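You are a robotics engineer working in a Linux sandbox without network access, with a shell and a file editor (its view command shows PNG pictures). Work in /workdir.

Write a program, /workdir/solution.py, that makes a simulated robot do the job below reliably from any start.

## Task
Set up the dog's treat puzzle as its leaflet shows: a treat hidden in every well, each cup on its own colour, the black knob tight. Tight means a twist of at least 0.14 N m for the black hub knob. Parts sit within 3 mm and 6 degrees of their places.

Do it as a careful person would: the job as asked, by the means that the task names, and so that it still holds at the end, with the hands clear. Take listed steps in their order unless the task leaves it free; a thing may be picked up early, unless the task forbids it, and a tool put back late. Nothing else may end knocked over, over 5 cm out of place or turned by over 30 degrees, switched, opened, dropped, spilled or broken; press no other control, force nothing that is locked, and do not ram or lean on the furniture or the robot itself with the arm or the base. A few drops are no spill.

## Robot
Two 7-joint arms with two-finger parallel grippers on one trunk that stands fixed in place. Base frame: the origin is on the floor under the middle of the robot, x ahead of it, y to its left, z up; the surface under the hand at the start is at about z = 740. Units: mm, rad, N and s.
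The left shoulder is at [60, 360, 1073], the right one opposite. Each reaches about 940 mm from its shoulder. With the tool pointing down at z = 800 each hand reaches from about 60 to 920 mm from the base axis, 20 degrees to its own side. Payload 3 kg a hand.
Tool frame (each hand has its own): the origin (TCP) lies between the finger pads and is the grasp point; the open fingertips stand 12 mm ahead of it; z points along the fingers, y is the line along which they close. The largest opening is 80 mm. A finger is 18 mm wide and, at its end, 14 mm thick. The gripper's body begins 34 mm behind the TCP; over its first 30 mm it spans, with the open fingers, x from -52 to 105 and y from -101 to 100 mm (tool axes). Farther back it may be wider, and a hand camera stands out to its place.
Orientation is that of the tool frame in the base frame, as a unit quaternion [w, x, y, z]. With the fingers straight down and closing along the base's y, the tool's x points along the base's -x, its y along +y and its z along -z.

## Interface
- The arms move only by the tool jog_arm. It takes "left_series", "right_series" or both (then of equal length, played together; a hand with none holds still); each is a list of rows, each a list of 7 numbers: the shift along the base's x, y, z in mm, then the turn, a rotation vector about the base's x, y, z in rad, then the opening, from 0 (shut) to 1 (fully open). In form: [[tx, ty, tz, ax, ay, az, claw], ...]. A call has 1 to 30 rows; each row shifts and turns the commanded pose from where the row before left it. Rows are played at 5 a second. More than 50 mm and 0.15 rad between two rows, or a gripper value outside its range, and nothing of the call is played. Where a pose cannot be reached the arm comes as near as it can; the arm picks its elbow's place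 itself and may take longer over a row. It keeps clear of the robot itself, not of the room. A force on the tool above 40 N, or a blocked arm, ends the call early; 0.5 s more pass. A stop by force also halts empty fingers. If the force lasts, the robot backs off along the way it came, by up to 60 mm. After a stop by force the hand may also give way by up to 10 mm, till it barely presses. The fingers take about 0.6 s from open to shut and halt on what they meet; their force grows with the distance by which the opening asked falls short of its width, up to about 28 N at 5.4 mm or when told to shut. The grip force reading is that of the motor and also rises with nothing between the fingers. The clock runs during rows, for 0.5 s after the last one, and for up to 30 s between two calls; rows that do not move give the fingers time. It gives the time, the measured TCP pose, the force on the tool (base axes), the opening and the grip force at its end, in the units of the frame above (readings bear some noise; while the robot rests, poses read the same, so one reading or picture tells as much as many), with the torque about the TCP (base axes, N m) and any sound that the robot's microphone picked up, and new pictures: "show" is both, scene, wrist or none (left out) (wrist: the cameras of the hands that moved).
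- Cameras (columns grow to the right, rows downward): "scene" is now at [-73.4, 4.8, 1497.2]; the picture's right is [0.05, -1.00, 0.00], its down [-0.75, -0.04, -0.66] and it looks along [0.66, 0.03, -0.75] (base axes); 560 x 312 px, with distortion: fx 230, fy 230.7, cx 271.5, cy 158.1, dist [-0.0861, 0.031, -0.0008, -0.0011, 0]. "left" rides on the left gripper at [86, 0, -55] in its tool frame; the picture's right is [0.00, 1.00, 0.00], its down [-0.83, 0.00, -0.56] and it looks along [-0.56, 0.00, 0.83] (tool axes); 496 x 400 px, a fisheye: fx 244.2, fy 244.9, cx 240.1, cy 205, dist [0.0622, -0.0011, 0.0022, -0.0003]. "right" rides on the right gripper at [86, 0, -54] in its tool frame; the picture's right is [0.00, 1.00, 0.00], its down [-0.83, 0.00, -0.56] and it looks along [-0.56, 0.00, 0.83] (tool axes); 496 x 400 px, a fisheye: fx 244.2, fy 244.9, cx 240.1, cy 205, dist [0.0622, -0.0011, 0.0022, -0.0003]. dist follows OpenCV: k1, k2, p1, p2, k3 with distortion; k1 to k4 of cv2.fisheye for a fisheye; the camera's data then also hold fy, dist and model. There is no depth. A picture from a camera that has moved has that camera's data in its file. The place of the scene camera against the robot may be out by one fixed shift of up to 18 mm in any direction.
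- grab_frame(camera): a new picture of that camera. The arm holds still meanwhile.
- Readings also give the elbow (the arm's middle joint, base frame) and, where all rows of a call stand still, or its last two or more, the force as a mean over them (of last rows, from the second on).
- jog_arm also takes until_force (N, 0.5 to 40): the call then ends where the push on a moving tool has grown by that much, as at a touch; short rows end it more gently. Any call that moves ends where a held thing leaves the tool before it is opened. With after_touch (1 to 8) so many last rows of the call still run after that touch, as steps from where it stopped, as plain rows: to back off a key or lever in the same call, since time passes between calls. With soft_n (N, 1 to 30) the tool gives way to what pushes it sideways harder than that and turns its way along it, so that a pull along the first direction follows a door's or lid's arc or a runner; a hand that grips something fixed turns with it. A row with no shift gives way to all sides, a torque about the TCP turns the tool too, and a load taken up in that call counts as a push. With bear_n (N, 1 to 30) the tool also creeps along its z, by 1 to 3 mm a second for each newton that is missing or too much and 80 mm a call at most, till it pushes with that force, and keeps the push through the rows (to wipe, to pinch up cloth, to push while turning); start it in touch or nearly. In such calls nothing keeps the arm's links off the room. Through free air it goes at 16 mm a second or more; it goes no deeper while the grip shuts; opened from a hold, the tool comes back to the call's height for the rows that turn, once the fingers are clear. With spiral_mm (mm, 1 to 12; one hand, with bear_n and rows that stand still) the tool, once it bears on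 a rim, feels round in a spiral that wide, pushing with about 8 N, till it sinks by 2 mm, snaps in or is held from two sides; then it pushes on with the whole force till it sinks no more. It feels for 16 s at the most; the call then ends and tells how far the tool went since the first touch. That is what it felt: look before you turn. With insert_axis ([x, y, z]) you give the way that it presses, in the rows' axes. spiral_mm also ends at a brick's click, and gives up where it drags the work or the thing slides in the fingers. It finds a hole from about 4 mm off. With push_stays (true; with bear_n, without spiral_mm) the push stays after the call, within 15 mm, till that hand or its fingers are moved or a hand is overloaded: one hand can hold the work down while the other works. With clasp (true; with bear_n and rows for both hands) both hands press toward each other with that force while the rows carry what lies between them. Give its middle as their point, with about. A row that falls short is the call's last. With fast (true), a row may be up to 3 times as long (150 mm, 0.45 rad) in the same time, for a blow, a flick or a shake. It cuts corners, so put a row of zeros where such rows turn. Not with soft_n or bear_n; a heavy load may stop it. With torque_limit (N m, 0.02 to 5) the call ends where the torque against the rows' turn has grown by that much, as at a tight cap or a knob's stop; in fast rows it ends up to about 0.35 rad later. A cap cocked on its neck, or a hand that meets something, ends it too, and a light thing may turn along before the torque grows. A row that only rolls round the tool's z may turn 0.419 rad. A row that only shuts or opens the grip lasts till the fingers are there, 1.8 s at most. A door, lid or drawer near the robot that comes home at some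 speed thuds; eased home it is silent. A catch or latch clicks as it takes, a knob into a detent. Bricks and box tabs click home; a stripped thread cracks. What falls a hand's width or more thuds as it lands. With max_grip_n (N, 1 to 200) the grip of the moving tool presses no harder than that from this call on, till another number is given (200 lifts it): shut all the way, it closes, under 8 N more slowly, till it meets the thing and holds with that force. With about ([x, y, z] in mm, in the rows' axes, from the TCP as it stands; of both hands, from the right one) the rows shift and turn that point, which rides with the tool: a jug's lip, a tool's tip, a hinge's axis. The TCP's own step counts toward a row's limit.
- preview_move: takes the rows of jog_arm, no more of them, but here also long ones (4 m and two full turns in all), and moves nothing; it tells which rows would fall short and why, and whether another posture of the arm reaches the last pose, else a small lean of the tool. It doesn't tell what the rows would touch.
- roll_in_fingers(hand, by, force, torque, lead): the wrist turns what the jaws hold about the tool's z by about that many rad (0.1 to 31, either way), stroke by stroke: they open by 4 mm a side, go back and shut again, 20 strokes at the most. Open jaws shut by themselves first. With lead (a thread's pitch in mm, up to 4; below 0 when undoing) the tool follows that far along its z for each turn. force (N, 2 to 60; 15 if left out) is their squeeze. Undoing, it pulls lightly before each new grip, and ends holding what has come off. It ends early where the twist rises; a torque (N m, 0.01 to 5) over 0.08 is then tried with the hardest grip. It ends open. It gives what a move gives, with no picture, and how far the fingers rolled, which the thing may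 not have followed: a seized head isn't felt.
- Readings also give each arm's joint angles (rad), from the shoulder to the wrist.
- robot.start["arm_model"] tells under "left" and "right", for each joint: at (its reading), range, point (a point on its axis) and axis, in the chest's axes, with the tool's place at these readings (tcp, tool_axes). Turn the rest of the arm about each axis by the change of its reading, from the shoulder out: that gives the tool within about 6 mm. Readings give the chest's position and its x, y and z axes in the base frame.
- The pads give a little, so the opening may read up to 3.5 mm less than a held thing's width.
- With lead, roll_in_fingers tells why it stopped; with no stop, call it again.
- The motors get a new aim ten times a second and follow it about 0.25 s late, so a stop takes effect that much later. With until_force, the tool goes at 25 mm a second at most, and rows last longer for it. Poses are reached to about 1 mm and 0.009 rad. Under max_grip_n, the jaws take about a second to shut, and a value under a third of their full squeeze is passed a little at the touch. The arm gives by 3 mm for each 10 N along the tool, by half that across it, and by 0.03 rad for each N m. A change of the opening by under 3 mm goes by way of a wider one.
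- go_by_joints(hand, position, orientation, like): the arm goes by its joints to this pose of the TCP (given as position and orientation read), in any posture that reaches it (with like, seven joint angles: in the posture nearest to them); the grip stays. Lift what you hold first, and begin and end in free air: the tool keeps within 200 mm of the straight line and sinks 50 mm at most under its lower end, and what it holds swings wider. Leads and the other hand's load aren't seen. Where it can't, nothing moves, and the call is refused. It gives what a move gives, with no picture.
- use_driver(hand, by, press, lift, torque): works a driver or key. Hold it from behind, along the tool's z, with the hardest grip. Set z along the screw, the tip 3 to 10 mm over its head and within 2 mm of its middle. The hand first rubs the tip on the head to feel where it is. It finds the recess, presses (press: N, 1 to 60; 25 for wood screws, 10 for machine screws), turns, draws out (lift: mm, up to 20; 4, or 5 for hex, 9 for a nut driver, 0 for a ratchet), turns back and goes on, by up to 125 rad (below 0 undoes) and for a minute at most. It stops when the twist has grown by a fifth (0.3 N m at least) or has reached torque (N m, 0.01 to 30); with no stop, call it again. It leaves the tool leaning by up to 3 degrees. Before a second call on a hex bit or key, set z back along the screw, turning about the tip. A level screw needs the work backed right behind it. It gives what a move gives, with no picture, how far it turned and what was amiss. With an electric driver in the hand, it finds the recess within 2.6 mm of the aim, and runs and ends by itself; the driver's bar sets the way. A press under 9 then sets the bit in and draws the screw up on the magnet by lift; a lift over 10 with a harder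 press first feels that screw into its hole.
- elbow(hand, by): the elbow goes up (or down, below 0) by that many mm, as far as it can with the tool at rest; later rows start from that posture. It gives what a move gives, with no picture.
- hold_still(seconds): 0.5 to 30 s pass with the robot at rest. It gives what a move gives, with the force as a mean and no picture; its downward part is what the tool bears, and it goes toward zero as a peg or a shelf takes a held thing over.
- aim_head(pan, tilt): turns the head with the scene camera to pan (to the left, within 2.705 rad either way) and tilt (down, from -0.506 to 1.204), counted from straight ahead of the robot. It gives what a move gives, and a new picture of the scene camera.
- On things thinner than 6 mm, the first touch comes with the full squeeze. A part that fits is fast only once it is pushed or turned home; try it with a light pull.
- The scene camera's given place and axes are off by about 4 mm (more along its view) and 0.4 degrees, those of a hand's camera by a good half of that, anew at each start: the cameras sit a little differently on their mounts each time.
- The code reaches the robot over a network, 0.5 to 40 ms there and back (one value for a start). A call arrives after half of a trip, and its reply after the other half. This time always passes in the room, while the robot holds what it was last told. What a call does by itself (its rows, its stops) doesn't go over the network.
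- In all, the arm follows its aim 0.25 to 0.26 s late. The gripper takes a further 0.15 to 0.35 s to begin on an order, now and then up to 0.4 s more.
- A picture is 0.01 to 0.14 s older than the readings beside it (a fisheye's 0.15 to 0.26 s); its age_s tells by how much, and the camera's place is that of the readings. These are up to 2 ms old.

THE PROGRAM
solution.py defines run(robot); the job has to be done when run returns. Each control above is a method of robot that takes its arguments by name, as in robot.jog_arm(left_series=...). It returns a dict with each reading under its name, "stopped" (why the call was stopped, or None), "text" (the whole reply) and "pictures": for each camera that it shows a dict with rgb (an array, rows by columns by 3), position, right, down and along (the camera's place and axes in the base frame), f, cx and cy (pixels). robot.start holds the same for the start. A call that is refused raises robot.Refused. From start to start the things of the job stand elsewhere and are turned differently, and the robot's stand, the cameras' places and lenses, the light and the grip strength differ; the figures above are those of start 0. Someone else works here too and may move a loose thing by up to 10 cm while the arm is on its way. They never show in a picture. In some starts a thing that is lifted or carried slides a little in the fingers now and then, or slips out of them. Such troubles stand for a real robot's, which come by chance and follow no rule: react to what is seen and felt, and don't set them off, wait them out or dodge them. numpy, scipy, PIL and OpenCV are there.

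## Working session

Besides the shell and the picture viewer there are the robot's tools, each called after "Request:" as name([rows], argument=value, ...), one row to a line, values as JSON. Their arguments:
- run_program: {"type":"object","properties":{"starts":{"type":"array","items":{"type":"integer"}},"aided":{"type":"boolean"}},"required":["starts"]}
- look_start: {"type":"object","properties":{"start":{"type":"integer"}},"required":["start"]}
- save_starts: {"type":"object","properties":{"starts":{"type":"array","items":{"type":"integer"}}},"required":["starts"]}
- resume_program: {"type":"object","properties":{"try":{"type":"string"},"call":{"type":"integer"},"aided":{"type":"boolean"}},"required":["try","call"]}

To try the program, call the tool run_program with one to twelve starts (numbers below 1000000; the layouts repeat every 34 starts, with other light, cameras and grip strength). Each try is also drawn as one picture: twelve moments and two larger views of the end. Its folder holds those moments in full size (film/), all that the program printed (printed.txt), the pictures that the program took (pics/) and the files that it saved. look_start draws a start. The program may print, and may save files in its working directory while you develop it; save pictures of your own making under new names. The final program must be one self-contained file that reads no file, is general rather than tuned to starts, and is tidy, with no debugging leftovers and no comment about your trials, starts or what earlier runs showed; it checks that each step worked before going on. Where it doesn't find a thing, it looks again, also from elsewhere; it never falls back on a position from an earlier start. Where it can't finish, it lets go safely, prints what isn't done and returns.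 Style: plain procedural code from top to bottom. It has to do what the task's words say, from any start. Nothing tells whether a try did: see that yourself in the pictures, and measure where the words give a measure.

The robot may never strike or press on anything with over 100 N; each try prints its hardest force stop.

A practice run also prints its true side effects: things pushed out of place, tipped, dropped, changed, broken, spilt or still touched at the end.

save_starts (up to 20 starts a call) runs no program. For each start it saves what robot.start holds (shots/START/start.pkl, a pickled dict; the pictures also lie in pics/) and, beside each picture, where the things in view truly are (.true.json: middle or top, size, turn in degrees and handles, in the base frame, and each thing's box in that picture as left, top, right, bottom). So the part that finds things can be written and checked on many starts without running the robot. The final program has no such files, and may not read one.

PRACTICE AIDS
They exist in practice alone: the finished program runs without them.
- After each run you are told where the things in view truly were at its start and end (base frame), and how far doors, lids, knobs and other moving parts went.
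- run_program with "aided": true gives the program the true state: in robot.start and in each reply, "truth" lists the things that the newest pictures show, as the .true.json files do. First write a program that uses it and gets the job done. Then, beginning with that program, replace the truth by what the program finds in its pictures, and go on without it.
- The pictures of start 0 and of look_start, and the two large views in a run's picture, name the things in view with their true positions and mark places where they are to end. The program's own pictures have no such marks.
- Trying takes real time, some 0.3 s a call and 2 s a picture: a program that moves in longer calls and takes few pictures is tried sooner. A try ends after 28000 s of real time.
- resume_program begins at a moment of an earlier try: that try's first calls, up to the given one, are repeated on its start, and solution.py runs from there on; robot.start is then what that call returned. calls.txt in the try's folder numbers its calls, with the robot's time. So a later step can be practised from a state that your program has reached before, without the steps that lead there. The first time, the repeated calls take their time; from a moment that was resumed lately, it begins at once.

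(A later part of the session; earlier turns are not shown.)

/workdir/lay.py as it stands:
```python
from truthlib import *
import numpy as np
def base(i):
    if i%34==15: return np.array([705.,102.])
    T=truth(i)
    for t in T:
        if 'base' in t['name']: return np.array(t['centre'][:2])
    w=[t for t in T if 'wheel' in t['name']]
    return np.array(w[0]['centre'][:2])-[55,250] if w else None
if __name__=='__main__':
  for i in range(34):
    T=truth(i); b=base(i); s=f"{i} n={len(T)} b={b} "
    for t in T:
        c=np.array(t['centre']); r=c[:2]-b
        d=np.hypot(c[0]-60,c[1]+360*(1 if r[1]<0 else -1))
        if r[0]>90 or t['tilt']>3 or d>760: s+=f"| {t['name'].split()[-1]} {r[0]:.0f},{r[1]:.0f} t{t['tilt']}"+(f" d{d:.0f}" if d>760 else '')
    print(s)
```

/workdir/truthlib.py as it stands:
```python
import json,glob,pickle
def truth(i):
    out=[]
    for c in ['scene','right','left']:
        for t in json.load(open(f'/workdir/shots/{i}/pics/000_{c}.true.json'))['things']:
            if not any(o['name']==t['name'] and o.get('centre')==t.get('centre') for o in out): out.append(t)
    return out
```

View /workdir/view/a.png

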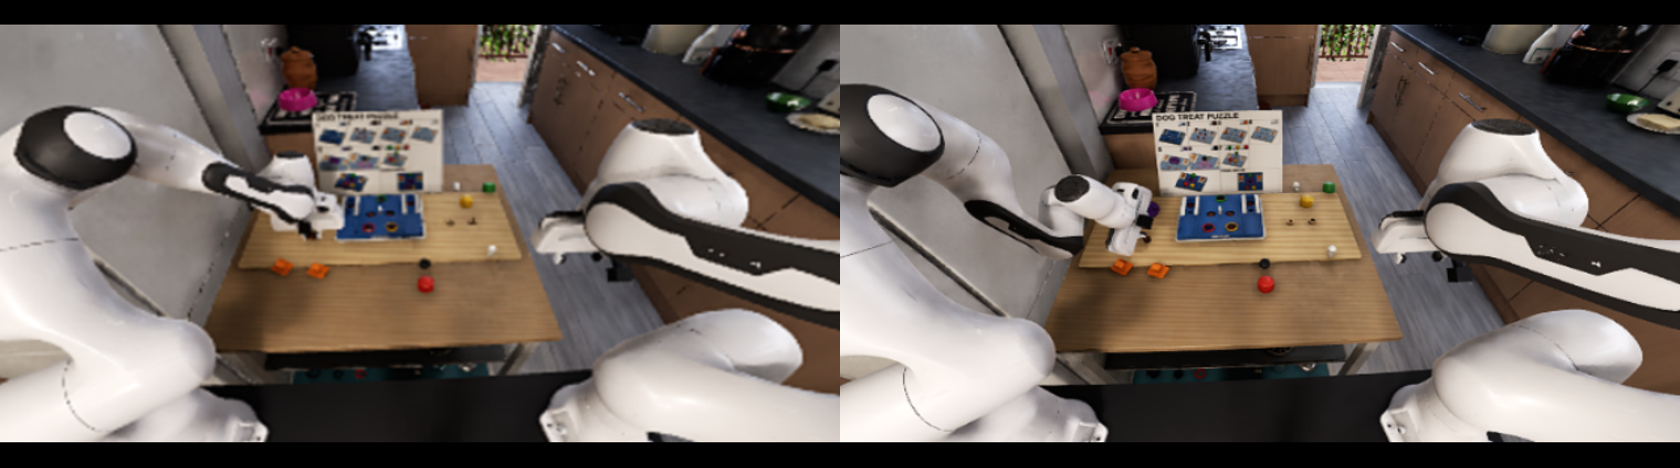

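```bash
cd /workdir; for f in runs/01[24]*/log.txt; do grep -A1 -H "leant\|blocked" $f | grep -v "^--" | sed -E "s/ F \[[^]]*\] T \[[^]]*\]//; s/ +/ /g; s/runs.//; s/.log.txt//; s/stops so far.*//" | cut -c1-230; done | grep -v start14.*#31; grep -l "leant" runs/0*/printed.txt; grep -n "SIDE_WALL\|wall" old/*.py | head -5; python3 lay.py | cut -d'|' -f1 | awk '{print $1,$3,$4}' | tr -d 'b=[].' | tr '\n' ';'
```

```text
012_start17: 67.1 #55 > jog_arm {} [ 64.5 207.9 141. ] w 59.7 | STOP the left forearm leant on something, up to 29 N / 
012_start17- 67.1 #55 travel -> FAILED left ([117.5 332.2 152.4] l0 y177.9) ([ 64.5 207.9 141. ] l6 y168.4) [-0.431, 0.66, 0.738, 1.773, -0.543, 0.812, -2.805]
014_start1: 67.5 #55 > jog_arm {} [ 55.3 193.8 138.8] w 60.2 | STOP the left forearm leant on something, up to 20 N / 
014_start1- 67.5 #55 travel -> FAILED left ([117.7 332.1 152.4] l0 y177.9) ([ 55.3 193.8 138.8] l8 y167.1) [-0.4, 0.627, 0.712, 1.815, -0.501, 0.757, -2.824]
014_start1: 69.5 #58 > jog_arm {} [103.3 274.8 151.4] w 60.2 | STOP the left forearm leant on something, up to 29 N / 
014_start1- 69.5 #58 travel -> FAILED left ([121. 312.1 152.4] l0 y-159.6) ([103.3 274.8 151.4] l2 y-169.0) [-0.361, 0.696, 0.593, 1.573, -0.428, 0.969, -2.594]
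014_start1: 474.1 #308 > jog_arm {} [-83.9 297.2 74.4] w 59.7 | STOP the left forearm leant on something, up to 16 N / 
014_start1- 476.3 #312 inspect -> left cover([-70.2 295. -12.1] l0 y-0.2) s2.07 err[-0.3 -0.7 -0.4] t0 y-90.0
014_start1: 481.7 #314 > jog_arm {} [-68.3 293.9 51.7] w 35.6 | STOP the left forearm leant on something, up to 24 N / 
014_start1- 481.7 #314 travel -> FAILED left ([-70.2 295. 41.9] l0 y-0.2) ([-68.3 293.9 51.7] l0 y-0.6) [-0.353, 0.419, 0.445, 2.276, -0.365, 0.513, 0.37]
014_start1: 491.7 #322 > jog_arm {} [-41.5 250.8 62.1] w 36.0 | STOP the left forearm leant on something, up to 12 N / 
014_start1- 491.7 #322 travel -> FAILED left ([-70. 295. 41.9] l0 y179.8) ([-41.5 250.8 62.1] l0 y-50.3) [-0.436, 0.515, 0.614, 2.149, -0.51, 0.621, -0.339]
014_start1: 492.8 #324 > jog_arm {} [-44.9 251. 61.7] w 59.9 | STOP the left forearm leant on something, up to 27 N / 
014_start1- 492.8 #324 travel -> FAILED left ([-77.1 304.1 72.2] l0 y-51.9) ([-44.9 251. 61.7] l0 y-50.8) [-0.442, 0.51, 0.616, 2.161, -0.51, 0.614, -0.347]
014_start1: 494.8 #327 > jog_arm {} [-37.6 248.1 68. ] w 59.9 | STOP the left forearm leant on something, up to 48 N / hardest press of base, trunk or arm so far: 48 N / 
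014_start1- 494.8 #327 travel -> FAILED left ([ 2.8 262.4 71.5] l0 y-96.9) ([-37.6 248.1 68. ] l1 y-58.2) [-0.403, 0.499, 0.588, 2.14, -0.48, 0.623, -0.49]
014_start1: 499.1 #330 > jog_arm {} [-44.5 258.1 63.9] w 40.9 | STOP the left forearm leant on something, up to 26 N / hardest press of base, trunk or arm so far: 48 N / 
014_start1- 499.1 #330 travel -> FAILED left ([-69.9 295.4 41.9] l0 y-89.8) ([-44.5 258.1 63.9] l1 y-65.3) [-0.443, 0.496, 0.606, 2.169, -0.503, 0.607, -0.614]
014_start1: 500.1 #332 > jog_arm {} [-45.6 259.3 64. ] w 60.1 | STOP the left forearm leant on something, up to 20 N / hardest press of base, trunk or arm so far: 48 N / 
014_start1- 500.1 #332 travel -> FAILED left ([-77. 304.5 72.2] l0 y-51.9) ([-45.6 259.3 64. ] l1 y-65.0) [-0.443, 0.492, 0.604, 2.173, -0.503, 0.606, -0.611]
014_start1: 811.2 #515 > jog_arm {} [102.6 293. 66.4] w 60.0 | STOP the left forearm leant on something, up to 15 N / hardest press of base, trunk or arm so far: 48 N / 
014_start1- 811.2 #515 travel -> FAILED left ([115.1 302.7 66.5] l0 y-32.0) ([102.6 293. 66.4] l0 y-27.9) [-0.297, 0.815, 0.476, 1.557, -0.438, 0.88, -0.154]
014_start1: 814.4 #518 > jog_arm {} [ 91.5 281.1 62.2] w 44.9 | STOP the left forearm leant on something, up to 38 N / hardest press of base, trunk or arm so far: 48 N / 
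014_start1- 814.4 #518 travel -> FAILED left ([ 54.5 250. 31. ] l0 y-75.1) ([ 91.5 281.1 62.2] l0 y-38.2) [-0.309, 0.803, 0.503, 1.604, -0.473, 0.86, -0.288]
014_start1: 815.5 #520 > jog_arm {} [ 89. 280.4 61.3] w 59.9 | STOP the left forearm leant on something, up to 25 N / hardest press of base, trunk or arm so far: 48 N / 
014_start1- 815.5 #520 travel -> FAILED left ([ 44.8 256.1 67.2] l0 y-32.0) ([ 89. 280.4 61.3] l0 y-37.8) [-0.309, 0.798, 0.501, 1.616, -0.473, 0.852, -0.278]
014_start1: 822.4 #526 > jog_arm {} [ 47.1 224.8 58.8] w 45.2 | STOP the left forearm leant on something, up to 11 N / hardest press of base, trunk or arm so far: 48 N / 
014_start1- 822.4 #526 travel -> FAILED left ([ 55. 250. 31.] l0 y-104.9) ([ 47.1 224.8 58.8] l0 y-81.1) [-0.367, 0.768, 0.641, 1.763, -0.607, 0.817, -0.845]
014_start1: 824.5 #528 > jog_arm {} [ 48. 225.8 59.4] w 60.2 | STOP the left forearm leant on something, up to 27 N / hardest press of base, trunk or arm so far: 48 N / 
014_start1- 824.5 #528 travel -> FAILED left ([ 52.4 261.2 67.2] l0 y-77.0) ([ 48. 225.8 59.4] l0 y-81.1) [-0.367, 0.768, 0.641, 1.759, -0.606, 0.82, -0.85]
014_start14: 68.0 #58 > jog_arm {} [ 95.1 328. 134.1] w 60.0 | STOP the left forearm leant on something, up to 48 N / 
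014_start14- 68.0 #58 travel -> FAILED left ([ 19. 326.2 78.5] l40 y-178.5) ([ 95.1 328. 134.1] l9 y-178.3) [-0.529, 0.812, 0.651, 1.501, -0.607, 0.862, -2.813]
014_start17: 67.4 #55 > jog_arm {} [ 61.5 205.8 139.5] w 60.2 | STOP the left forearm leant on something, up to 28 N / 
014_start17- 67.4 #55 travel -> FAILED left ([117.4 332.3 152.5] l0 y177.9) ([ 61.5 205.8 139.5] l7 y168.4) [-0.433, 0.654, 0.742, 1.785, -0.539, 0.801, -2.8]
014_start22: 25.7 #24 > jog_arm {} [144.2 236.8 115.2] w 60.0 | STOP the left forearm leant on something, up to 66 N / 
014_start22- 25.7 #24 travel -> FAILED left ([ 63.3 321.4 125.6] l20 y-163.3) ([144.2 236.8 115.2] l2 y177.3) [-0.147, 0.935, 0.564, 1.246, -0.517, 1.059, -2.723]
014_start32: 67.8 #55 > jog_arm {} [ 88.3 263.9 145.1] w 59.8 | STOP the left forearm leant on something, up to 28 N / 
014_start32- 67.8 #55 travel -> FAILED left ([118. 331.9 152.5] l0 y178.0) ([ 88.3 263.9 145.1] l4 y173.2) [-0.349, 0.841, 0.656, 1.388, -0.536, 1.031, -2.868]
014_start32: 69.6 #58 > jog_arm {} [ 83. 276.5 139.2] w 59.8 | STOP the left forearm leant on something, up to 22 N / 
014_start32- 69.6 #58 travel -> FAILED left ([ 66.7 332. 112.5] l0 y-92.0) ([ 83. 276.5 139.2] l3 y-168.3) [-0.335, 0.813, 0.6, 1.419, -0.485, 1.012, -2.583]
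old/solution_012.py:123:SIDE_WALL = block((-500, 500), (460, 600), (-100, 600))
old/solution_012.py:174:    return boxed(ground() + leaflet() + [(S['bench'], SIDE_WALL)] + solids_of(S['parts']))
old/solution_012.py:952:    return boxed(ground()), boxed(solids_of(others) + leaflet() + [(S['bench'], SIDE_WALL)])
0 655 102;1 655 2;2 705 52;3 755 52;4 655 2;5 655 52;6 755 2;7 655 -48;8 705 52;9 755 152;10 655 152;11 705 2;12 705 2;13 705 2;14 705 52;15 705 102;16 655 52;17 655 2;18 655 52;19 755 52;20 655 52;21 755 102;22 655 -48;23 655 -48;24 655 2;25 705 -48;26 705 152;27 705 102;28 755 102;29 705 152;30 705 2;31 655 52;32 705 2;33 705 -48;
```

```bash
cd /workdir; ls; wc -l src/*.py; cat src/a_shapes.py src/b_motion.py
```

```text
camlib.py
chk.py
col1.py
data
devlib.py
fit0.py
lay.py
lg.sh
m1.py
old
pics
rl.py
runs
shots
solution.py
src
start0
t1.py
t10.py
t11.py
t12.py
t13.py
t14.py
t15.py
t16.py
t17.py
t18.py
t19.py
t2.py
t3.py
t4.py
t5.py
t6.py
t7.py
t8.py
t9.py
truthlib.py
view
  215 src/a_shapes.py
  135 src/b_motion.py
   71 src/c_camera.py
  186 src/d_fit.py
  143 src/e_find.py
  219 src/f_survey.py
  212 src/g_plan.py
  153 src/h_handle.py
  225 src/i_steps.py
   91 src/z_dev.py
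   41 src/z_exp.py
 1691 total
"""Set up the dog's treat puzzle as its leaflet shows.

The program finds the puzzle's base, calibrates both hand cameras on it and surveys the table. It then
takes the leaflet's steps in order: treats, covers, pegs, wheel, knob, cups. Each part is measured by
fitting its outline to close pictures, gripped where the hand has room, set in by touch and looked at again.

Lengths are in mm, angles in rad. A pose is a pair (position, rotation matrix) in the robot's frame.
"""
from functools import lru_cache
from itertools import islice

import cv2
import numpy as np
from numpy.linalg import norm
from scipy.spatial.transform import Rotation

S = {}  # what is known: the robot, its last reading, the base's pose, the parts


class Stuck(Exception):
    """A step can't be done."""


# ---------------------------------------------------------------- poses

X, Y, Z = np.eye(3)
DOWN = np.diag([-1.0, 1.0, -1.0])
DEG = np.pi / 180


def turn(vector):
    return cv2.Rodrigues(np.asarray(vector, float))[0]


def turn_vector(R):
    return Rotation.from_matrix(R).as_rotvec()


def wrap(angle, period=2 * np.pi):
    return (angle + period / 2) % period - period / 2


def to_world(pose, points):
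    return np.asarray(points, float) @ pose[1].T + pose[0]


def to_local(pose, points):
    return (np.asarray(points, float) - pose[0]) @ pose[1]


def compose(outer, inner):
    return to_world(outer, inner[0]), outer[1] @ inner[1]


def inverse(pose):
    return -pose[0] @ pose[1], pose[1].T


def shifted(pose, shift):
    return pose[0] + shift, pose[1]


def lean_and_yaw(R):
    """Split a rotation into a turn about the vertical and the lean (a rotation vector) that follows it."""
    axis = np.array([-R[1, 2], R[0, 2], 0])
    lean = (axis / norm(axis) if norm(axis) > 1e-9 else X) * np.arctan2(norm(axis), R[2, 2])
    flat = turn(-lean) @ R
    return lean, np.arctan2(flat[1, 0], flat[0, 0])


def tilt_of(pose):
    return np.arccos(np.clip(pose[1][2, 2], -1, 1))


# ---------------------------------------------------------------- shapes
# A shape is a list of convex pieces; a piece is its corner points and whether it is round.

def lathe(profile, x=0.0, y=0.0):
    a = np.arange(32) * np.pi / 16
    return np.concatenate([np.c_[x + r * np.cos(a), y + r * np.sin(a), np.full(32, z)] for r, z in profile]), True


def block(xs, ys, zs):
    return np.array([[x, y, z] for x in xs for y in ys for z in zs], float), False


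def plate(profile, cut):
    return np.array([[sx * a, sy * b, z] for x, y, z in profile for sx in (1, -1) for sy in (1, -1)
                     for a, b in ((x, y - cut), (x - cut, y))], float), False


# The parts in the leaflet's order, each about its middle and standing as it is to end.
CUP = [lathe([(22, -17), (22, -8), (20, 11.6), (13.5, 16.6)])]
SHAPE = {
    'treat': [lathe([(10, -8), (11, -6.5), (11, 5.0), (9.5, 7.4)])],
    'cover': [plate([(24.8, 20.8, -15), (24.8, 20.8, -9.3)], 4),
              plate([(11.7, 8.8, -9), (11.7, 8.8, 13.2), (9.7, 6.8, 14.7)], 2)],
    'peg': [lathe([(5.8, -22), (5.8, -8)]), lathe([(10.6, -8), (11.3, 14.7), (6, 22)])],
    'wheel': [lathe([(49, -10), (49, -4)]), lathe([(13.7, -4), (13.7, 10)]),
              block((-4, 4), (29, 46), (-4, 7)), block((-4, 4), (-46, -29), (-4, 7))],
    'knob': [lathe([(15, -8.5), (15, 2.6), (11.6, 7.6)])],
    'green': CUP, 'yellow': CUP, 'red': CUP}
CUPS = 'green', 'yellow', 'red'
NAME = {kind: kind + ' cup' * (kind in CUPS) for kind in SHAPE}
COUNT = dict(treat=7, cover=2, peg=2, wheel=1, knob=1, green=1, yellow=1, red=1)
HEIGHT = dict(treat=16, cover=30, peg=44, wheel=20, knob=17, green=34, yellow=34, red=34)
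WIDTH = dict(treat=22, cover=18, peg=23, wheel=28, knob=30, green=43, yellow=43, red=43)  # where it is gripped

# The base, from the middle of its deck; x points the way that the covers slide shut.
BOARD_Z, TABLE_Z, TRACK_Y = -27, -36, 95
RING_WELLS = [(75, 0), (-69.6, -34), (-69.6, 34)]
OPEN_WELLS = [(50, TRACK_Y), (50, -TRACK_Y), (0, 29), (0, -29)]
WELLS = OPEN_WELLS + RING_WELLS
PEG_HOLES = [(12, TRACK_Y), (12, -TRACK_Y)]
RINGS = [lathe([(17.5, 0), (17.5, 6)], *at) for at in RING_WELLS]
RAILS = [block((-12, 85), (y + 15 * s, y + 27 * s), (7, 10)) for y in (TRACK_Y, -TRACK_Y) for s in (1, -1)]
WALLS = [block((-100, 85), (y + 22 * s, y + 27 * s), (0, 7)) for y in (TRACK_Y, -TRACK_Y) for s in (1, -1)]
POST = lathe([(5, 0), (5, 20), (4, 32)])
BODY = block((-103, 103), (-128, 128), (BOARD_Z, 0))
TUNNELS = [block((-12, 85), (y - 27, y + 27), (0, 10)) for y in (TRACK_Y, -TRACK_Y)]  # no room for fingers in there

# What stands round the base, from where the base is first seen.
TABLE_HEIGHT = 740  # over the floor, roughly
TABLE = block((-455, 310), (-430, 430), (-200, TABLE_Z))
BOARD = block((-196.5, 136.5), (-400, 400), (TABLE_Z, BOARD_Z))
HOLDERS = [lathe([(11, BOARD_Z), (11, BOARD_Z + 14)], -30, y) for y in (-215, -285)]
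SIDE_WALL = block((-500, 500), (460, 600), (-100, 600))
LEAFLET = block((0, 315), (-211, 211), (-250, 0))
LEAFLET_POSE = np.array([148.0, 0, TABLE_Z]), turn(-54 * DEG * Y)

# The robot.
HANDS = ('left', 'right')
SIDE = dict(left=1, right=-1)
CAMERA = np.array([86.0, 0, -55])


def grid(xs, ys, zs):
    return np.stack(np.meshgrid(xs, ys, zs), -1).reshape(-1, 3)


@lru_cache
def finger_points(opening):
    rows = ((12, 14), (6, 14), (0, 15), (-8, 17), (-16, 22), (-25, 26), (-34, 28))
    one = np.concatenate([grid(np.linspace(-9, 9, 4), opening / 2 + np.linspace(0, t, 4), [z]) for z, t in rows])
    return np.concatenate([one, one * [1, -1, 1]])


@lru_cache
def hand_points(opening):
    """Points on the fingers, the gripper's body, the box and the camera on it, and the wrist, in the tool frame."""
    span = np.linspace(-101, 101, 21)
    return np.concatenate([
        finger_points(opening), grid([-20, -7, 7, 20], span, [-34]), grid([-25, 25], span, [-55, -78, -100]),
        grid([-52, -41, -30], [-21, -7, 7, 21], [-40, -61, -82]), grid([45, 60], [0], [-66]),
        np.array([91, 0, -62]) + grid([-11, 0, 11], [-13, 0, 13], [-9, 9]) @ turn(-34 * DEG * Y).T,
        lathe([(50, -110), (58, -150), (62, -200)])[0][::3]])


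def corners_of(kind, pose):
    return to_world(pose, np.concatenate([piece[0] for piece in SHAPE[kind]]))


def solids_of(parts):
    return [(part['pose'], piece) for part in parts for piece in SHAPE[part['kind']]]


def on_base(place):
    return to_world(S['base'], place), S['base'][1]


def leaflet():
    return [(compose(S['bench'], LEAFLET_POSE), LEAFLET)]


def ground():
    """What a part can rest on, as solids: pairs of a pose and a piece."""
    return ([(S['bench'], piece) for piece in [TABLE, BOARD] + HOLDERS]
            + [(S['base'], piece) for piece in [BODY, POST] + RINGS + WALLS + TUNNELS])


def obstacles():
    return boxed(ground() + leaflet() + [(S['bench'], SIDE_WALL)] + solids_of(S['parts']))


def boxed(solids):
    """The boxes and cylinders round solids, as arrays: middles, axes, half sizes, which are round."""
    low, high = (np.array([limit(piece[0], 0) for _, piece in solids]) for limit in (np.min, np.max))
    return (np.array([to_world(pose, middle) for (pose, _), middle in zip(solids, (low + high) / 2)]),
            np.array([pose[1] for pose, _ in solids]), (high - low) / 2, np.array([piece[1] for _, piece in solids]))


def distances(points, middles, axes, halves, round_ones):
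    """The signed distance from each box or cylinder to each point."""
    offset = np.abs((points - middles[:, None]) @ axes)
    offset[round_ones, :, :2] = np.hypot(offset[round_ones, :, :1], offset[round_ones, :, 1:2]) * [1, 0]
    x, y, z = np.moveaxis(offset - halves[:, None], 2, 0)
    outside = np.sqrt(np.maximum(x, 0) ** 2 + np.maximum(y, 0) ** 2 + np.maximum(z, 0) ** 2)
    return outside + np.minimum(np.maximum(np.maximum(x, y), z), 0)


def gap(points, boxes):
    """The least gap between a cloud of points and boxes, or 50 if there is more room than that."""
    middle = points.mean(0)
    near = distances(middle[None], *boxes)[:, 0] < norm(points - middle, axis=1).max() + 50
    return distances(points, *[array[near] for array in boxes]).min(initial=50)


def floor_at(points):
    """The height of the deck, the board or the table under points."""
    height = S['bench'][0][2] + TABLE_Z
    for pose, piece in ((S['bench'], BOARD), (S['base'], BODY)):
        low, high = piece[0].min(0), piece[0].max(0)
        at = to_local(pose, points)[..., :2]
        height = np.where(np.all((at > low[:2]) & (at < high[:2]), axis=-1), pose[0][2] + high[2], height)
    return height


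# ---------------------------------------------------------------- moving the arms

WRIST_RANGE = 142 * DEG


def tool(hand):
    w, x, y, z = S['reading'][hand + '_orientation']
    return np.array(S['reading'][hand + '_position'], float), Rotation.from_quat([x, y, z, w]).as_matrix()


def shoulder(hand):
    return np.array([60.0, 360 * SIDE[hand], 1073])


def bearing(hand, point):
    away = point - shoulder(hand)
    return np.arctan2(away[1], away[0])


def middle_yaw(hand, point):
    """The tool's yaw with the last joint in the middle of its range."""
    return bearing(hand, point) - SIDE[hand] * 45 * DEG


def wrist_turn(hand, pose):
    return wrap(lean_and_yaw(pose[1] @ DOWN)[1] - middle_yaw(hand, pose[0]))


def spare_reach(hand, pose):
    """How much farther the arm could stretch at this pose."""
    along = pose[1][:, 2]
    away = pose[0] - 207 * along - shoulder(hand)
    return 718 - np.hypot(norm(away - (away @ along) * along) - 88, away @ along)


def between(hand, start, end, step, turn_step=0.14):
    """Poses from start (left out) to end; the wrist turns the way that stays inside its range."""
    leans = [lean_and_yaw(pose[1] @ DOWN)[0] for pose in (start, end)]
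    yaws = [middle_yaw(hand, pose[0]) + wrist_turn(hand, pose) for pose in (start, end)]
    angle = np.hypot(norm(leans[1] - leans[0]), yaws[1] - yaws[0]) + 0.3 * norm(leans[1] - leans[0])
    count = int(np.ceil(max(norm(end[0] - start[0]) / step, angle / turn_step, 1)))
    return [(start[0] + (end[0] - start[0]) * t,
             turn(leans[0] + (leans[1] - leans[0]) * t) @ turn(Z * (yaws[0] + (yaws[1] - yaws[0]) * t)) @ DOWN)
            for t in np.arange(1, count + 1) / count]


def path_through(hand, poses, step, turn_step=0.14):
    path = [tool(hand)]
    for pose in poses:
        path += between(hand, path[-1], pose, step, turn_step)
    return path


def rows_of(hand, path):
    return [[float(v) for v in (*(b[0] - a[0]), *turn_vector(b[1] @ a[1].T), S['opening'][hand] / 80)]
            for a, b in zip(path, path[1:])]


def play(hand, path, rest=0, **options):
    """Play a path, then some rows at rest. Returns whether it ran to its end."""
    rows = rows_of(hand, path + path[-1:] * rest)
    for first in range(0, len(rows), 30):
        S['reading'] = S['robot'].jog_arm(**{hand + '_series': rows[first:first + 30]}, **options)
        if S['reading']['stopped']:
            return False
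    return True


def move(hand, pose, step=40, **options):
    return play(hand, path_through(hand, [pose], step), **options)


def nudge(hand, shift, step=40, **options):
    return move(hand, shifted(tool(hand), shift), step, **options)


def set_opening(hand, opening):
    """Open or shut the fingers; returns their width."""
    S['opening'][hand] = opening
    play(hand, [tool(hand)], rest=1)
    return S['reading'][hand + '_grip_width']


def can_follow(hand, poses):
    """Whether the arm can go through these poses from where it is."""
    rows = rows_of(hand, path_through(hand, poses, 250, 0.7))
    try:
        return 'fall short' not in S['robot'].preview_move(**{hand + '_series': rows})['text']
    except S['robot'].Refused:
        return False


def moving_points(hand):
    """The hand and what it holds, in the tool frame."""
    points = [hand_points(max(S['opening'][hand], S['reading'][hand + '_grip_width']))]
    if S['held'][hand]:
        points.append(corners_of(*S['held'][hand]))
    return np.concatenate(points)


def raised(pose, points, over_deck):
    """The pose, lifted if need be till all the points are that high over the deck."""
    return shifted(pose, Z * max(0, S['base'][0][2] + over_deck - to_world(pose, points)[:, 2].min()))


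def route(hand, end):
    """Poses that lead up, across above all the parts, round the leaflet if need be, and down."""
    start, points = tool(hand), moving_points(hand)
    for limit in (np.inf, 100, 40, -20):
        corners = [shifted(pose, -X * max(0, pose[0][0] - S['bench'][0][0] - limit)) for pose in (start, end)]
        across = corners[:1] + between(hand, *corners, 60, 0.4)
        across = [raised(pose, points, 47) for pose in across]
        if all(gap(to_world(pose, points), boxed(leaflet())) > 15 for pose in across[1:-1]):
            break
    poses = [raised(start, points, 47)] + across + [raised(end, points, 47), end]
    return [b for a, b in zip([start] + poses, poses) if norm(b[0] - a[0]) + 100 * norm(b[1] - a[1]) > 0.01]


def travel(hand, end, opening=None):
    """Go to a pose through free air, with the other arm out of the way. Returns whether the tool got there."""
    other = HANDS[hand == 'left']
    if S['working'] == other:
        park(other)
    S['working'] = hand
    if opening is not None:
        S['opening'][hand] = opening
    play(hand, path_through(hand, route(hand, end), 31 if S['held'][hand] else 48), rest=3)
    return norm(tool(hand)[0] - end[0]) < 8 and norm(turn_vector(tool(hand)[1] @ end[1].T)) < 0.08


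def park(hand):
    travel(hand, (np.array([300.0, 330 * SIDE[hand], 1020]), DOWN))
    S['working'] = None
```

```bash
cd /workdir; cat src/c_camera.py src/d_fit.py
```

```text
# ---------------------------------------------------------------- cameras

def project(picture, points):
    """The pixels at which a hand camera sees points."""
    q = to_local(picture['pose'], points)
    r = np.hypot(q[..., 0], q[..., 1]) + 1e-9
    angle = np.arctan2(r, q[..., 2])
    scale = angle * np.polyval([*picture['dist'][::-1], 1], angle ** 2) / r
    return q[..., :2] * scale[..., None] * [picture['f'], picture['fy']] + [picture['cx'], picture['cy']]


def rays(picture, pixels):
    """The directions in which a hand camera sees pixels."""
    q = (np.asarray(pixels, float) - [picture['cx'], picture['cy']]) / [picture['f'], picture['fy']]
    r = angle = norm(q, axis=-1, keepdims=True) + 1e-9
    for _ in range(6):
        angle = r / np.polyval([*picture['dist'][::-1], 1], angle ** 2)
    return np.concatenate([q / r * np.sin(angle), np.cos(angle)], -1) @ picture['pose'][1].T


def given_pose(picture):
    u, _, vt = np.linalg.svd(np.array([picture['right'], picture['down'], picture['along']], float).T)
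    return np.array(picture['position'], float), u @ vt


def look(hand):
    """Take a picture with a hand's camera."""
    picture = dict(S['robot'].grab_frame(camera=hand)['pictures'][hand])
    picture.update(hand=hand, tool=tool(hand), opening=S['reading'][hand + '_grip_width'])
    picture['pose'] = compose(given_pose(picture), S['mount'][hand])
    return prepare(picture)


def look_from(hand, pose):
    """Take a picture from a pose, drawn in to where the arm reaches; None if there is no room for the hand."""
    pose = shifted(pose, turn(Z * bearing(hand, pose[0])) @ X * min(0, spare_reach(hand, pose) - 12))
    if gap(to_world(pose, hand_points(60)), obstacles()) < 22 or not can_follow(hand, route(hand, pose)):
        return None
    travel(hand, pose, None if S['held'][hand] else 60)
    return look(hand)


def view_pose(hand, target, span, wrist, lean, aim):
    """The tool pose that shows a target from span away, in the direction aim of the tool frame."""
    outward = turn(Z * bearing(hand, target)) @ X
    R = turn(np.cross(outward, Z) * lean) @ turn(Z * (middle_yaw(hand, target) + wrist)) @ DOWN
    return target - R @ (CAMERA + span * np.array(aim) / norm(aim)), R


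def look_at(hand, target, earlier=(), span=170):
    """Take a picture of a point from above, from another side than in the earlier pictures."""
    here, boxes, options = tool(hand), obstacles(), []
    for lean in (0, 0.35, 0.7):
        for wrist in np.arange(-135, 136, 22.5) * DEG:
            for aim in ((-0.7, 0, 1), (-0.15, 0, 1), (-0.45, 0.55, 1), (-0.45, -0.55, 1)):
                for farther in (0, 60, 130):
                    pose = view_pose(hand, target, span + farther, wrist, lean, aim)
                    sight = (to_world(pose, CAMERA) - target) / (span + farther)
                    alike = max([sight @ (p['pose'][0] - target) / norm(p['pose'][0] - target) for p in earlier] + [0])
                    cost = (abs(wrist - wrist_turn(hand, here)) + 2 * lean + farther / 25
                            + 12 * max(0, np.arccos(sight[2]) - 0.65) + 12 * max(0, 0.7 - np.arccos(min(alike, 1))))
                    if spare_reach(hand, pose) > 12 and abs(wrist_turn(hand, pose)) < WRIST_RANGE:
                        options.append((cost, pose))
    for _, pose in sorted(options, key=lambda option: option[0])[:150]:
        sight_line = np.linspace(to_world(pose, CAMERA), target, 14)[:-3]
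        picture = gap(sight_line, boxes) > 12 and look_from(hand, pose)
        if picture:
            return picture
    return None


# ---------------------------------------------------------------- colours and outlines

# Limits of log(red / green), log(blue / green) and log brightness, each against the wood's.
COLOUR = dict(treat=((0.24, 0.85), (-0.5, 0.45), (-9, -0.2)), cover=((0.24, 9), (-9, -0.35), (-9, 9)),
              peg=((-0.4, 0.08), (0.16, 0.6), (-0.45, 9)), wheel=((0.0, 9), (0.6, 9), (-9, 9)),
              knob=((-0.45, 0.3), (-0.4, 0.62), (-9, -0.45)), green=((-9, -0.35), (-9, 0.2), (-9, 9)),
              yellow=((-0.35, 0.33), (-9, -0.3), (-9, 9)), red=((0.62, 9), (-0.5, 0.6), (-1.5, 9)),
              reddish=((0.17, 9), (-9, 0.3), (-9, 9)), grey=((-0.4, 0.08), (0.16, 0.6), (-1.5, 9)))


def pixel_grid(picture, step=1):
    rows, columns = picture['rgb'].shape[:2]
    return np.stack(np.meshgrid(np.arange(0, columns, step), np.arange(0, rows, step)), -1)


def hit(picture, pixels, height):
    """Where the rays of pixels meet a level plane (far away if they don't)."""
    ray, eye = rays(picture, pixels), picture['pose'][0]
    return eye + ray * ((height - eye[2]) / np.minimum(ray[..., 2], -1e-3))[..., None]


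def silhouette(picture, solids, margin=0):
    """The pixels that solids cover."""
    mask = np.zeros(picture['rgb'].shape[:2], np.uint8)
    for pose, piece in solids:
        if np.all(to_local(picture['pose'], to_world(pose, piece[0]))[:, 2] > -100):
            pixels = rim(picture, pose, piece[0], 4)[1]
            cv2.fillPoly(mask, [np.round(pixels).astype(np.int32)], 1)
    return cv2.dilate(mask, np.ones((2 * margin + 1, 2 * margin + 1))) > 0


def prepare(picture):
    """Note which pixels are not hidden by the hand, and their colours against the wood."""
    pixels = pixel_grid(picture)
    middle = (pixels - [picture['cx'], picture['cy']]) / picture['f']
    fingers = [(picture['tool'], block((-10, 10), (s * picture['opening'] / 2, s * (picture['opening'] / 2 + t)), zs))
               for s in (1, -1) for t, zs in ((17, (12, -12)), (28, (-12, -40)))]
    picture['free'] = (norm(middle, axis=-1) < 1.15) & (middle[..., 1] < 0.7 - 0.17 * middle[..., 0] ** 2)
    picture['free'] &= ~silhouette(picture, fingers, 3)
    logs = np.log(cv2.GaussianBlur(picture['rgb'].astype(np.float32), (0, 0), 0.7) + 6)
    ratios = np.stack([logs[..., 0] - logs[..., 1], logs[..., 2] - logs[..., 1], logs.max(2)], -1)
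    at = to_local(S['bench'], hit(picture, pixels[::4, ::4], S['bench'][0][2] + BOARD_Z))
    wood = picture['free'][::4, ::4] & (np.abs(at[..., 0] + 150) < 290) & (np.abs(at[..., 1]) < 400)
    wood &= np.abs(ratios[::4, ::4, 1] + 0.45) < 0.35
    if wood.sum() > 300:
        S['wood'][picture['hand']] = np.median(ratios[::4, ::4][wood], 0)
    picture['colour'] = ratios - S['wood'][picture['hand']]
    picture['light'] = (picture['rgb'].astype(np.float32) / 255) ** 2.2
    picture['cues'] = {'rail': picture['light'][..., 0], 'hole': -picture['light'][..., 2]}
    return picture


def cue(picture, kind):
    """An image that is high on things of this kind: from 0 to 1 for the parts."""
    if kind not in picture['cues']:
        low, high = np.array(COLOUR[kind], np.float32).T
        margin = np.minimum(picture['colour'] - low, high - picture['colour']) / np.float32([0.2, 0.2, 0.5])
        if kind == 'knob':  # shadows on wood are dark too, but less blue
            margin[..., 2] = np.minimum(margin[..., 2], (picture['colour'] @ np.float32([0, 2, -1]) - 1.4) / 0.6)
        picture['cues'][kind] = np.clip(margin.min(2) + 0.5, 0, 1)
    return picture['cues'][kind]


def rim(picture, pose, corners, spacing):
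    """Points along the outline of a convex piece, with their pixels and outward normals."""
    sight = to_world(pose, corners) - picture['pose'][0]
    ahead = sight.mean(0) / norm(sight.mean(0))
    across = np.cross(ahead, picture['pose'][1][:, 1])
    flat = np.c_[sight @ across, sight @ np.cross(ahead, across)] / np.maximum(sight @ ahead, 1)[:, None]
    loop = corners[cv2.convexHull(1000 * flat.astype(np.float32), returnPoints=False)[:, 0]]
    loop = np.vstack([loop, loop[:1]])
    lengths = np.r_[0, np.cumsum(norm(np.diff(project(picture, to_world(pose, loop)), axis=0), axis=1))]
    steps = np.linspace(0, lengths[-1], max(8, int(lengths[-1] / spacing)), endpoint=False)
    points = np.stack([np.interp(steps, lengths, loop[:, k]) for k in range(3)], 1)
    pixels = project(picture, to_world(pose, points))
    normals = (np.roll(pixels, -1, 0) - np.roll(pixels, 1, 0)) @ [[0, -1], [1, 0]]
    normals *= np.sign(np.sum(normals * (pixels - pixels.mean(0)))) / (norm(normals, axis=1, keepdims=True) + 1e-9)
    return points, pixels, normals


def outline(picture, pose, shape, hidden=None):
    """The points of a shape's outline that are in plain view, with their pixels and outward normals."""
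    rims = [rim(picture, pose, piece[0], 2.5) for piece in shape]
    found = []
    for points, pixels, normals in rims:
        at = np.round(pixels + 1.5 * normals).astype(int)
        keep = np.all((at > 3) & (at < np.array(picture['free'].shape[::-1]) - 4), axis=1)
        for mask in [picture['free']] + ([] if hidden is None else [~hidden]):
            keep[keep] = mask[at[keep, 1], at[keep, 0]]
        for _, other, _ in rims:
            if other is not pixels:
                near = keep & np.all((at > other.min(0)) & (at < other.max(0)), axis=1)
                loop = other.astype(np.float32)
                keep[near] = [cv2.pointPolygonTest(loop, (int(u), int(v)), False) < 0 for u, v in at[near]]
        found.append((points[keep], pixels[keep], normals[keep]))
    return [np.concatenate(column) for column in zip(*found)]


def slopes(image, pixels, normals, offsets):
    """How fast an image falls outward, at these offsets along each normal."""
    at = (pixels[:, None] + normals[:, None] * np.r_[offsets[0] - 1, offsets[0] - 0.5, offsets, offsets[-1] + 0.5,
                                                     offsets[-1] + 1][:, None]).astype(np.float32)
    line = cv2.remap(image, at, None, cv2.INTER_LINEAR, borderMode=cv2.BORDER_REPLICATE)
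    return (line[:, :-4] + line[:, 1:-3] - line[:, 3:-1] - line[:, 4:]) / 3


def peaks(strength, offsets, reach):
    """The offset of the peak in each row, near ones preferred, and its height."""
    rows = np.arange(len(strength))
    best = np.argmax((strength * np.exp(-0.5 * (offsets / reach) ** 2))[:, 2:-2], 1) + 2
    best += np.argmax(np.stack([strength[rows, best + k] for k in (-1, 0, 1)]), 0) - 1
    before, top, after = (strength[rows, best + k] for k in (-1, 0, 1))
    return offsets[best] + 0.25 * np.clip((after - before) / (2 * top - before - after + 1e-9), -2, 2), top


def edges(picture, kind, pixels, normals, reach):
    """How far out along each normal the edge of a thing lies, and how clear it is (0 to 1)."""
    offsets = np.arange(-reach - 1, reach + 1.1, 0.5)
    found, top = peaks(slopes(cue(picture, kind), pixels, normals, offsets), offsets, reach)
    if kind not in COLOUR:
        return found, np.clip(top / (0.3 * np.percentile(top, 75) + 0.002), 0, 1)
    if reach <= 3:
        near = np.arange(-2.5, 2.6, 0.5)
        change = norm(slopes(picture['light'] ** 0.7, pixels + normals * found[:, None], normals, near), axis=2)
        found = found + peaks(change, near, 1.5)[0]
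    return found, np.clip(top / 0.12 - 0.25, 0, 1)


def fit(pictures, features, start, spread, reaches, axes=np.eye(3), mount_spread=None):
    """Move a thing from the pose start till its outlines lie on the pictures' edges.

    features lists (kind of cue, shape, 1 for the thing or -1 for a gap in it). spread tells how far the thing may be
    from start, along and about the axes. With mount_spread the camera's mounting is fitted as well.
    Returns the pose, for each picture the share of the outline that fits, and the mounting's correction.
    """
    spread = np.r_[spread, 0.4, [] if mount_spread is None else mount_spread]
    x = np.zeros(len(spread))

    def state(x):
        pose = start[0] + axes @ x[:3], turn(axes @ x[3:6]) @ start[1]
        if mount_spread is None:
            return pose, pictures, None
        mount = x[7:10], turn(x[10:])
        return pose, [dict(picture, pose=compose(picture['pose'], mount)) for picture in pictures], mount

    def misses(x):
        pose, views, _ = state(x)
        return np.concatenate([np.sum((project(views[k], to_world(pose, points)) - edge) * normals, 1) + x[6]
                               for k, points, edge, normals, _ in seen])

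    for reach in reaches:
        pose, views, _ = state(x)
        seen = []
        for k, view in enumerate(views):
            for kind, shape, sign in features:
                points, pixels, normals = outline(view, pose, shape, view.get('hidden'))
                normals = normals * sign
                if len(points):
                    offset, clear = edges(view, kind, pixels, normals, reach)
                    seen.append((k, points, pixels + normals * offset[:, None], normals, clear))
        if not seen:
            return start, np.zeros(len(pictures)), None
        clear = np.concatenate([entry[4] for entry in seen])
        miss = misses(x)
        slope = np.stack([misses(x + step) - miss for step in np.diag(spread * 1e-3)], 1) * 1e3
        change = np.zeros(len(x))
        for _ in range(3):
            weight = 0.3 * clear / (1 + ((miss + slope @ change) / max(0.6, reach / 3)) ** 2)
            change = -np.linalg.solve(slope.T @ (slope * weight[:, None]) + np.eye(len(x)),
                                      slope.T @ (weight * miss) + x / spread)
        x = x + change * spread
    good = clear * np.exp(-0.5 * (misses(x) / 1.2) ** 2)
    which = np.concatenate([np.full(len(entry[1]), entry[0]) for entry in seen])
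    pose, _, mount = state(x)
    return pose, np.array([good[which == k].sum() / max(np.sum(which == k), 12) for k in range(len(pictures))]), mount


BASE_MARKS = [
    ('rail', [block((-12, 85), (y + 15 * s, y + 27 * s), [9.7]) for y in (TRACK_Y, -TRACK_Y) for s in (1, -1)], 1),
    ('hole', RINGS + [lathe([(14.5, -1)], *at) for at in OPEN_WELLS], 1),
    ('hole', [lathe([(6.8, -1)], *at) for at in PEG_HOLES], 1)]
# Glare washes a cover out and shade darkens a peg, so their outlines are traced with wider limits of colour.
MARKS = {kind: [(dict(cover='reddish', peg='grey').get(kind, kind), shape, 1)] for kind, shape in SHAPE.items()}
MARKS['wheel'].append(('wheel', [lathe([(12.3, -7)], x) for x in (29, -29)], -1))
```

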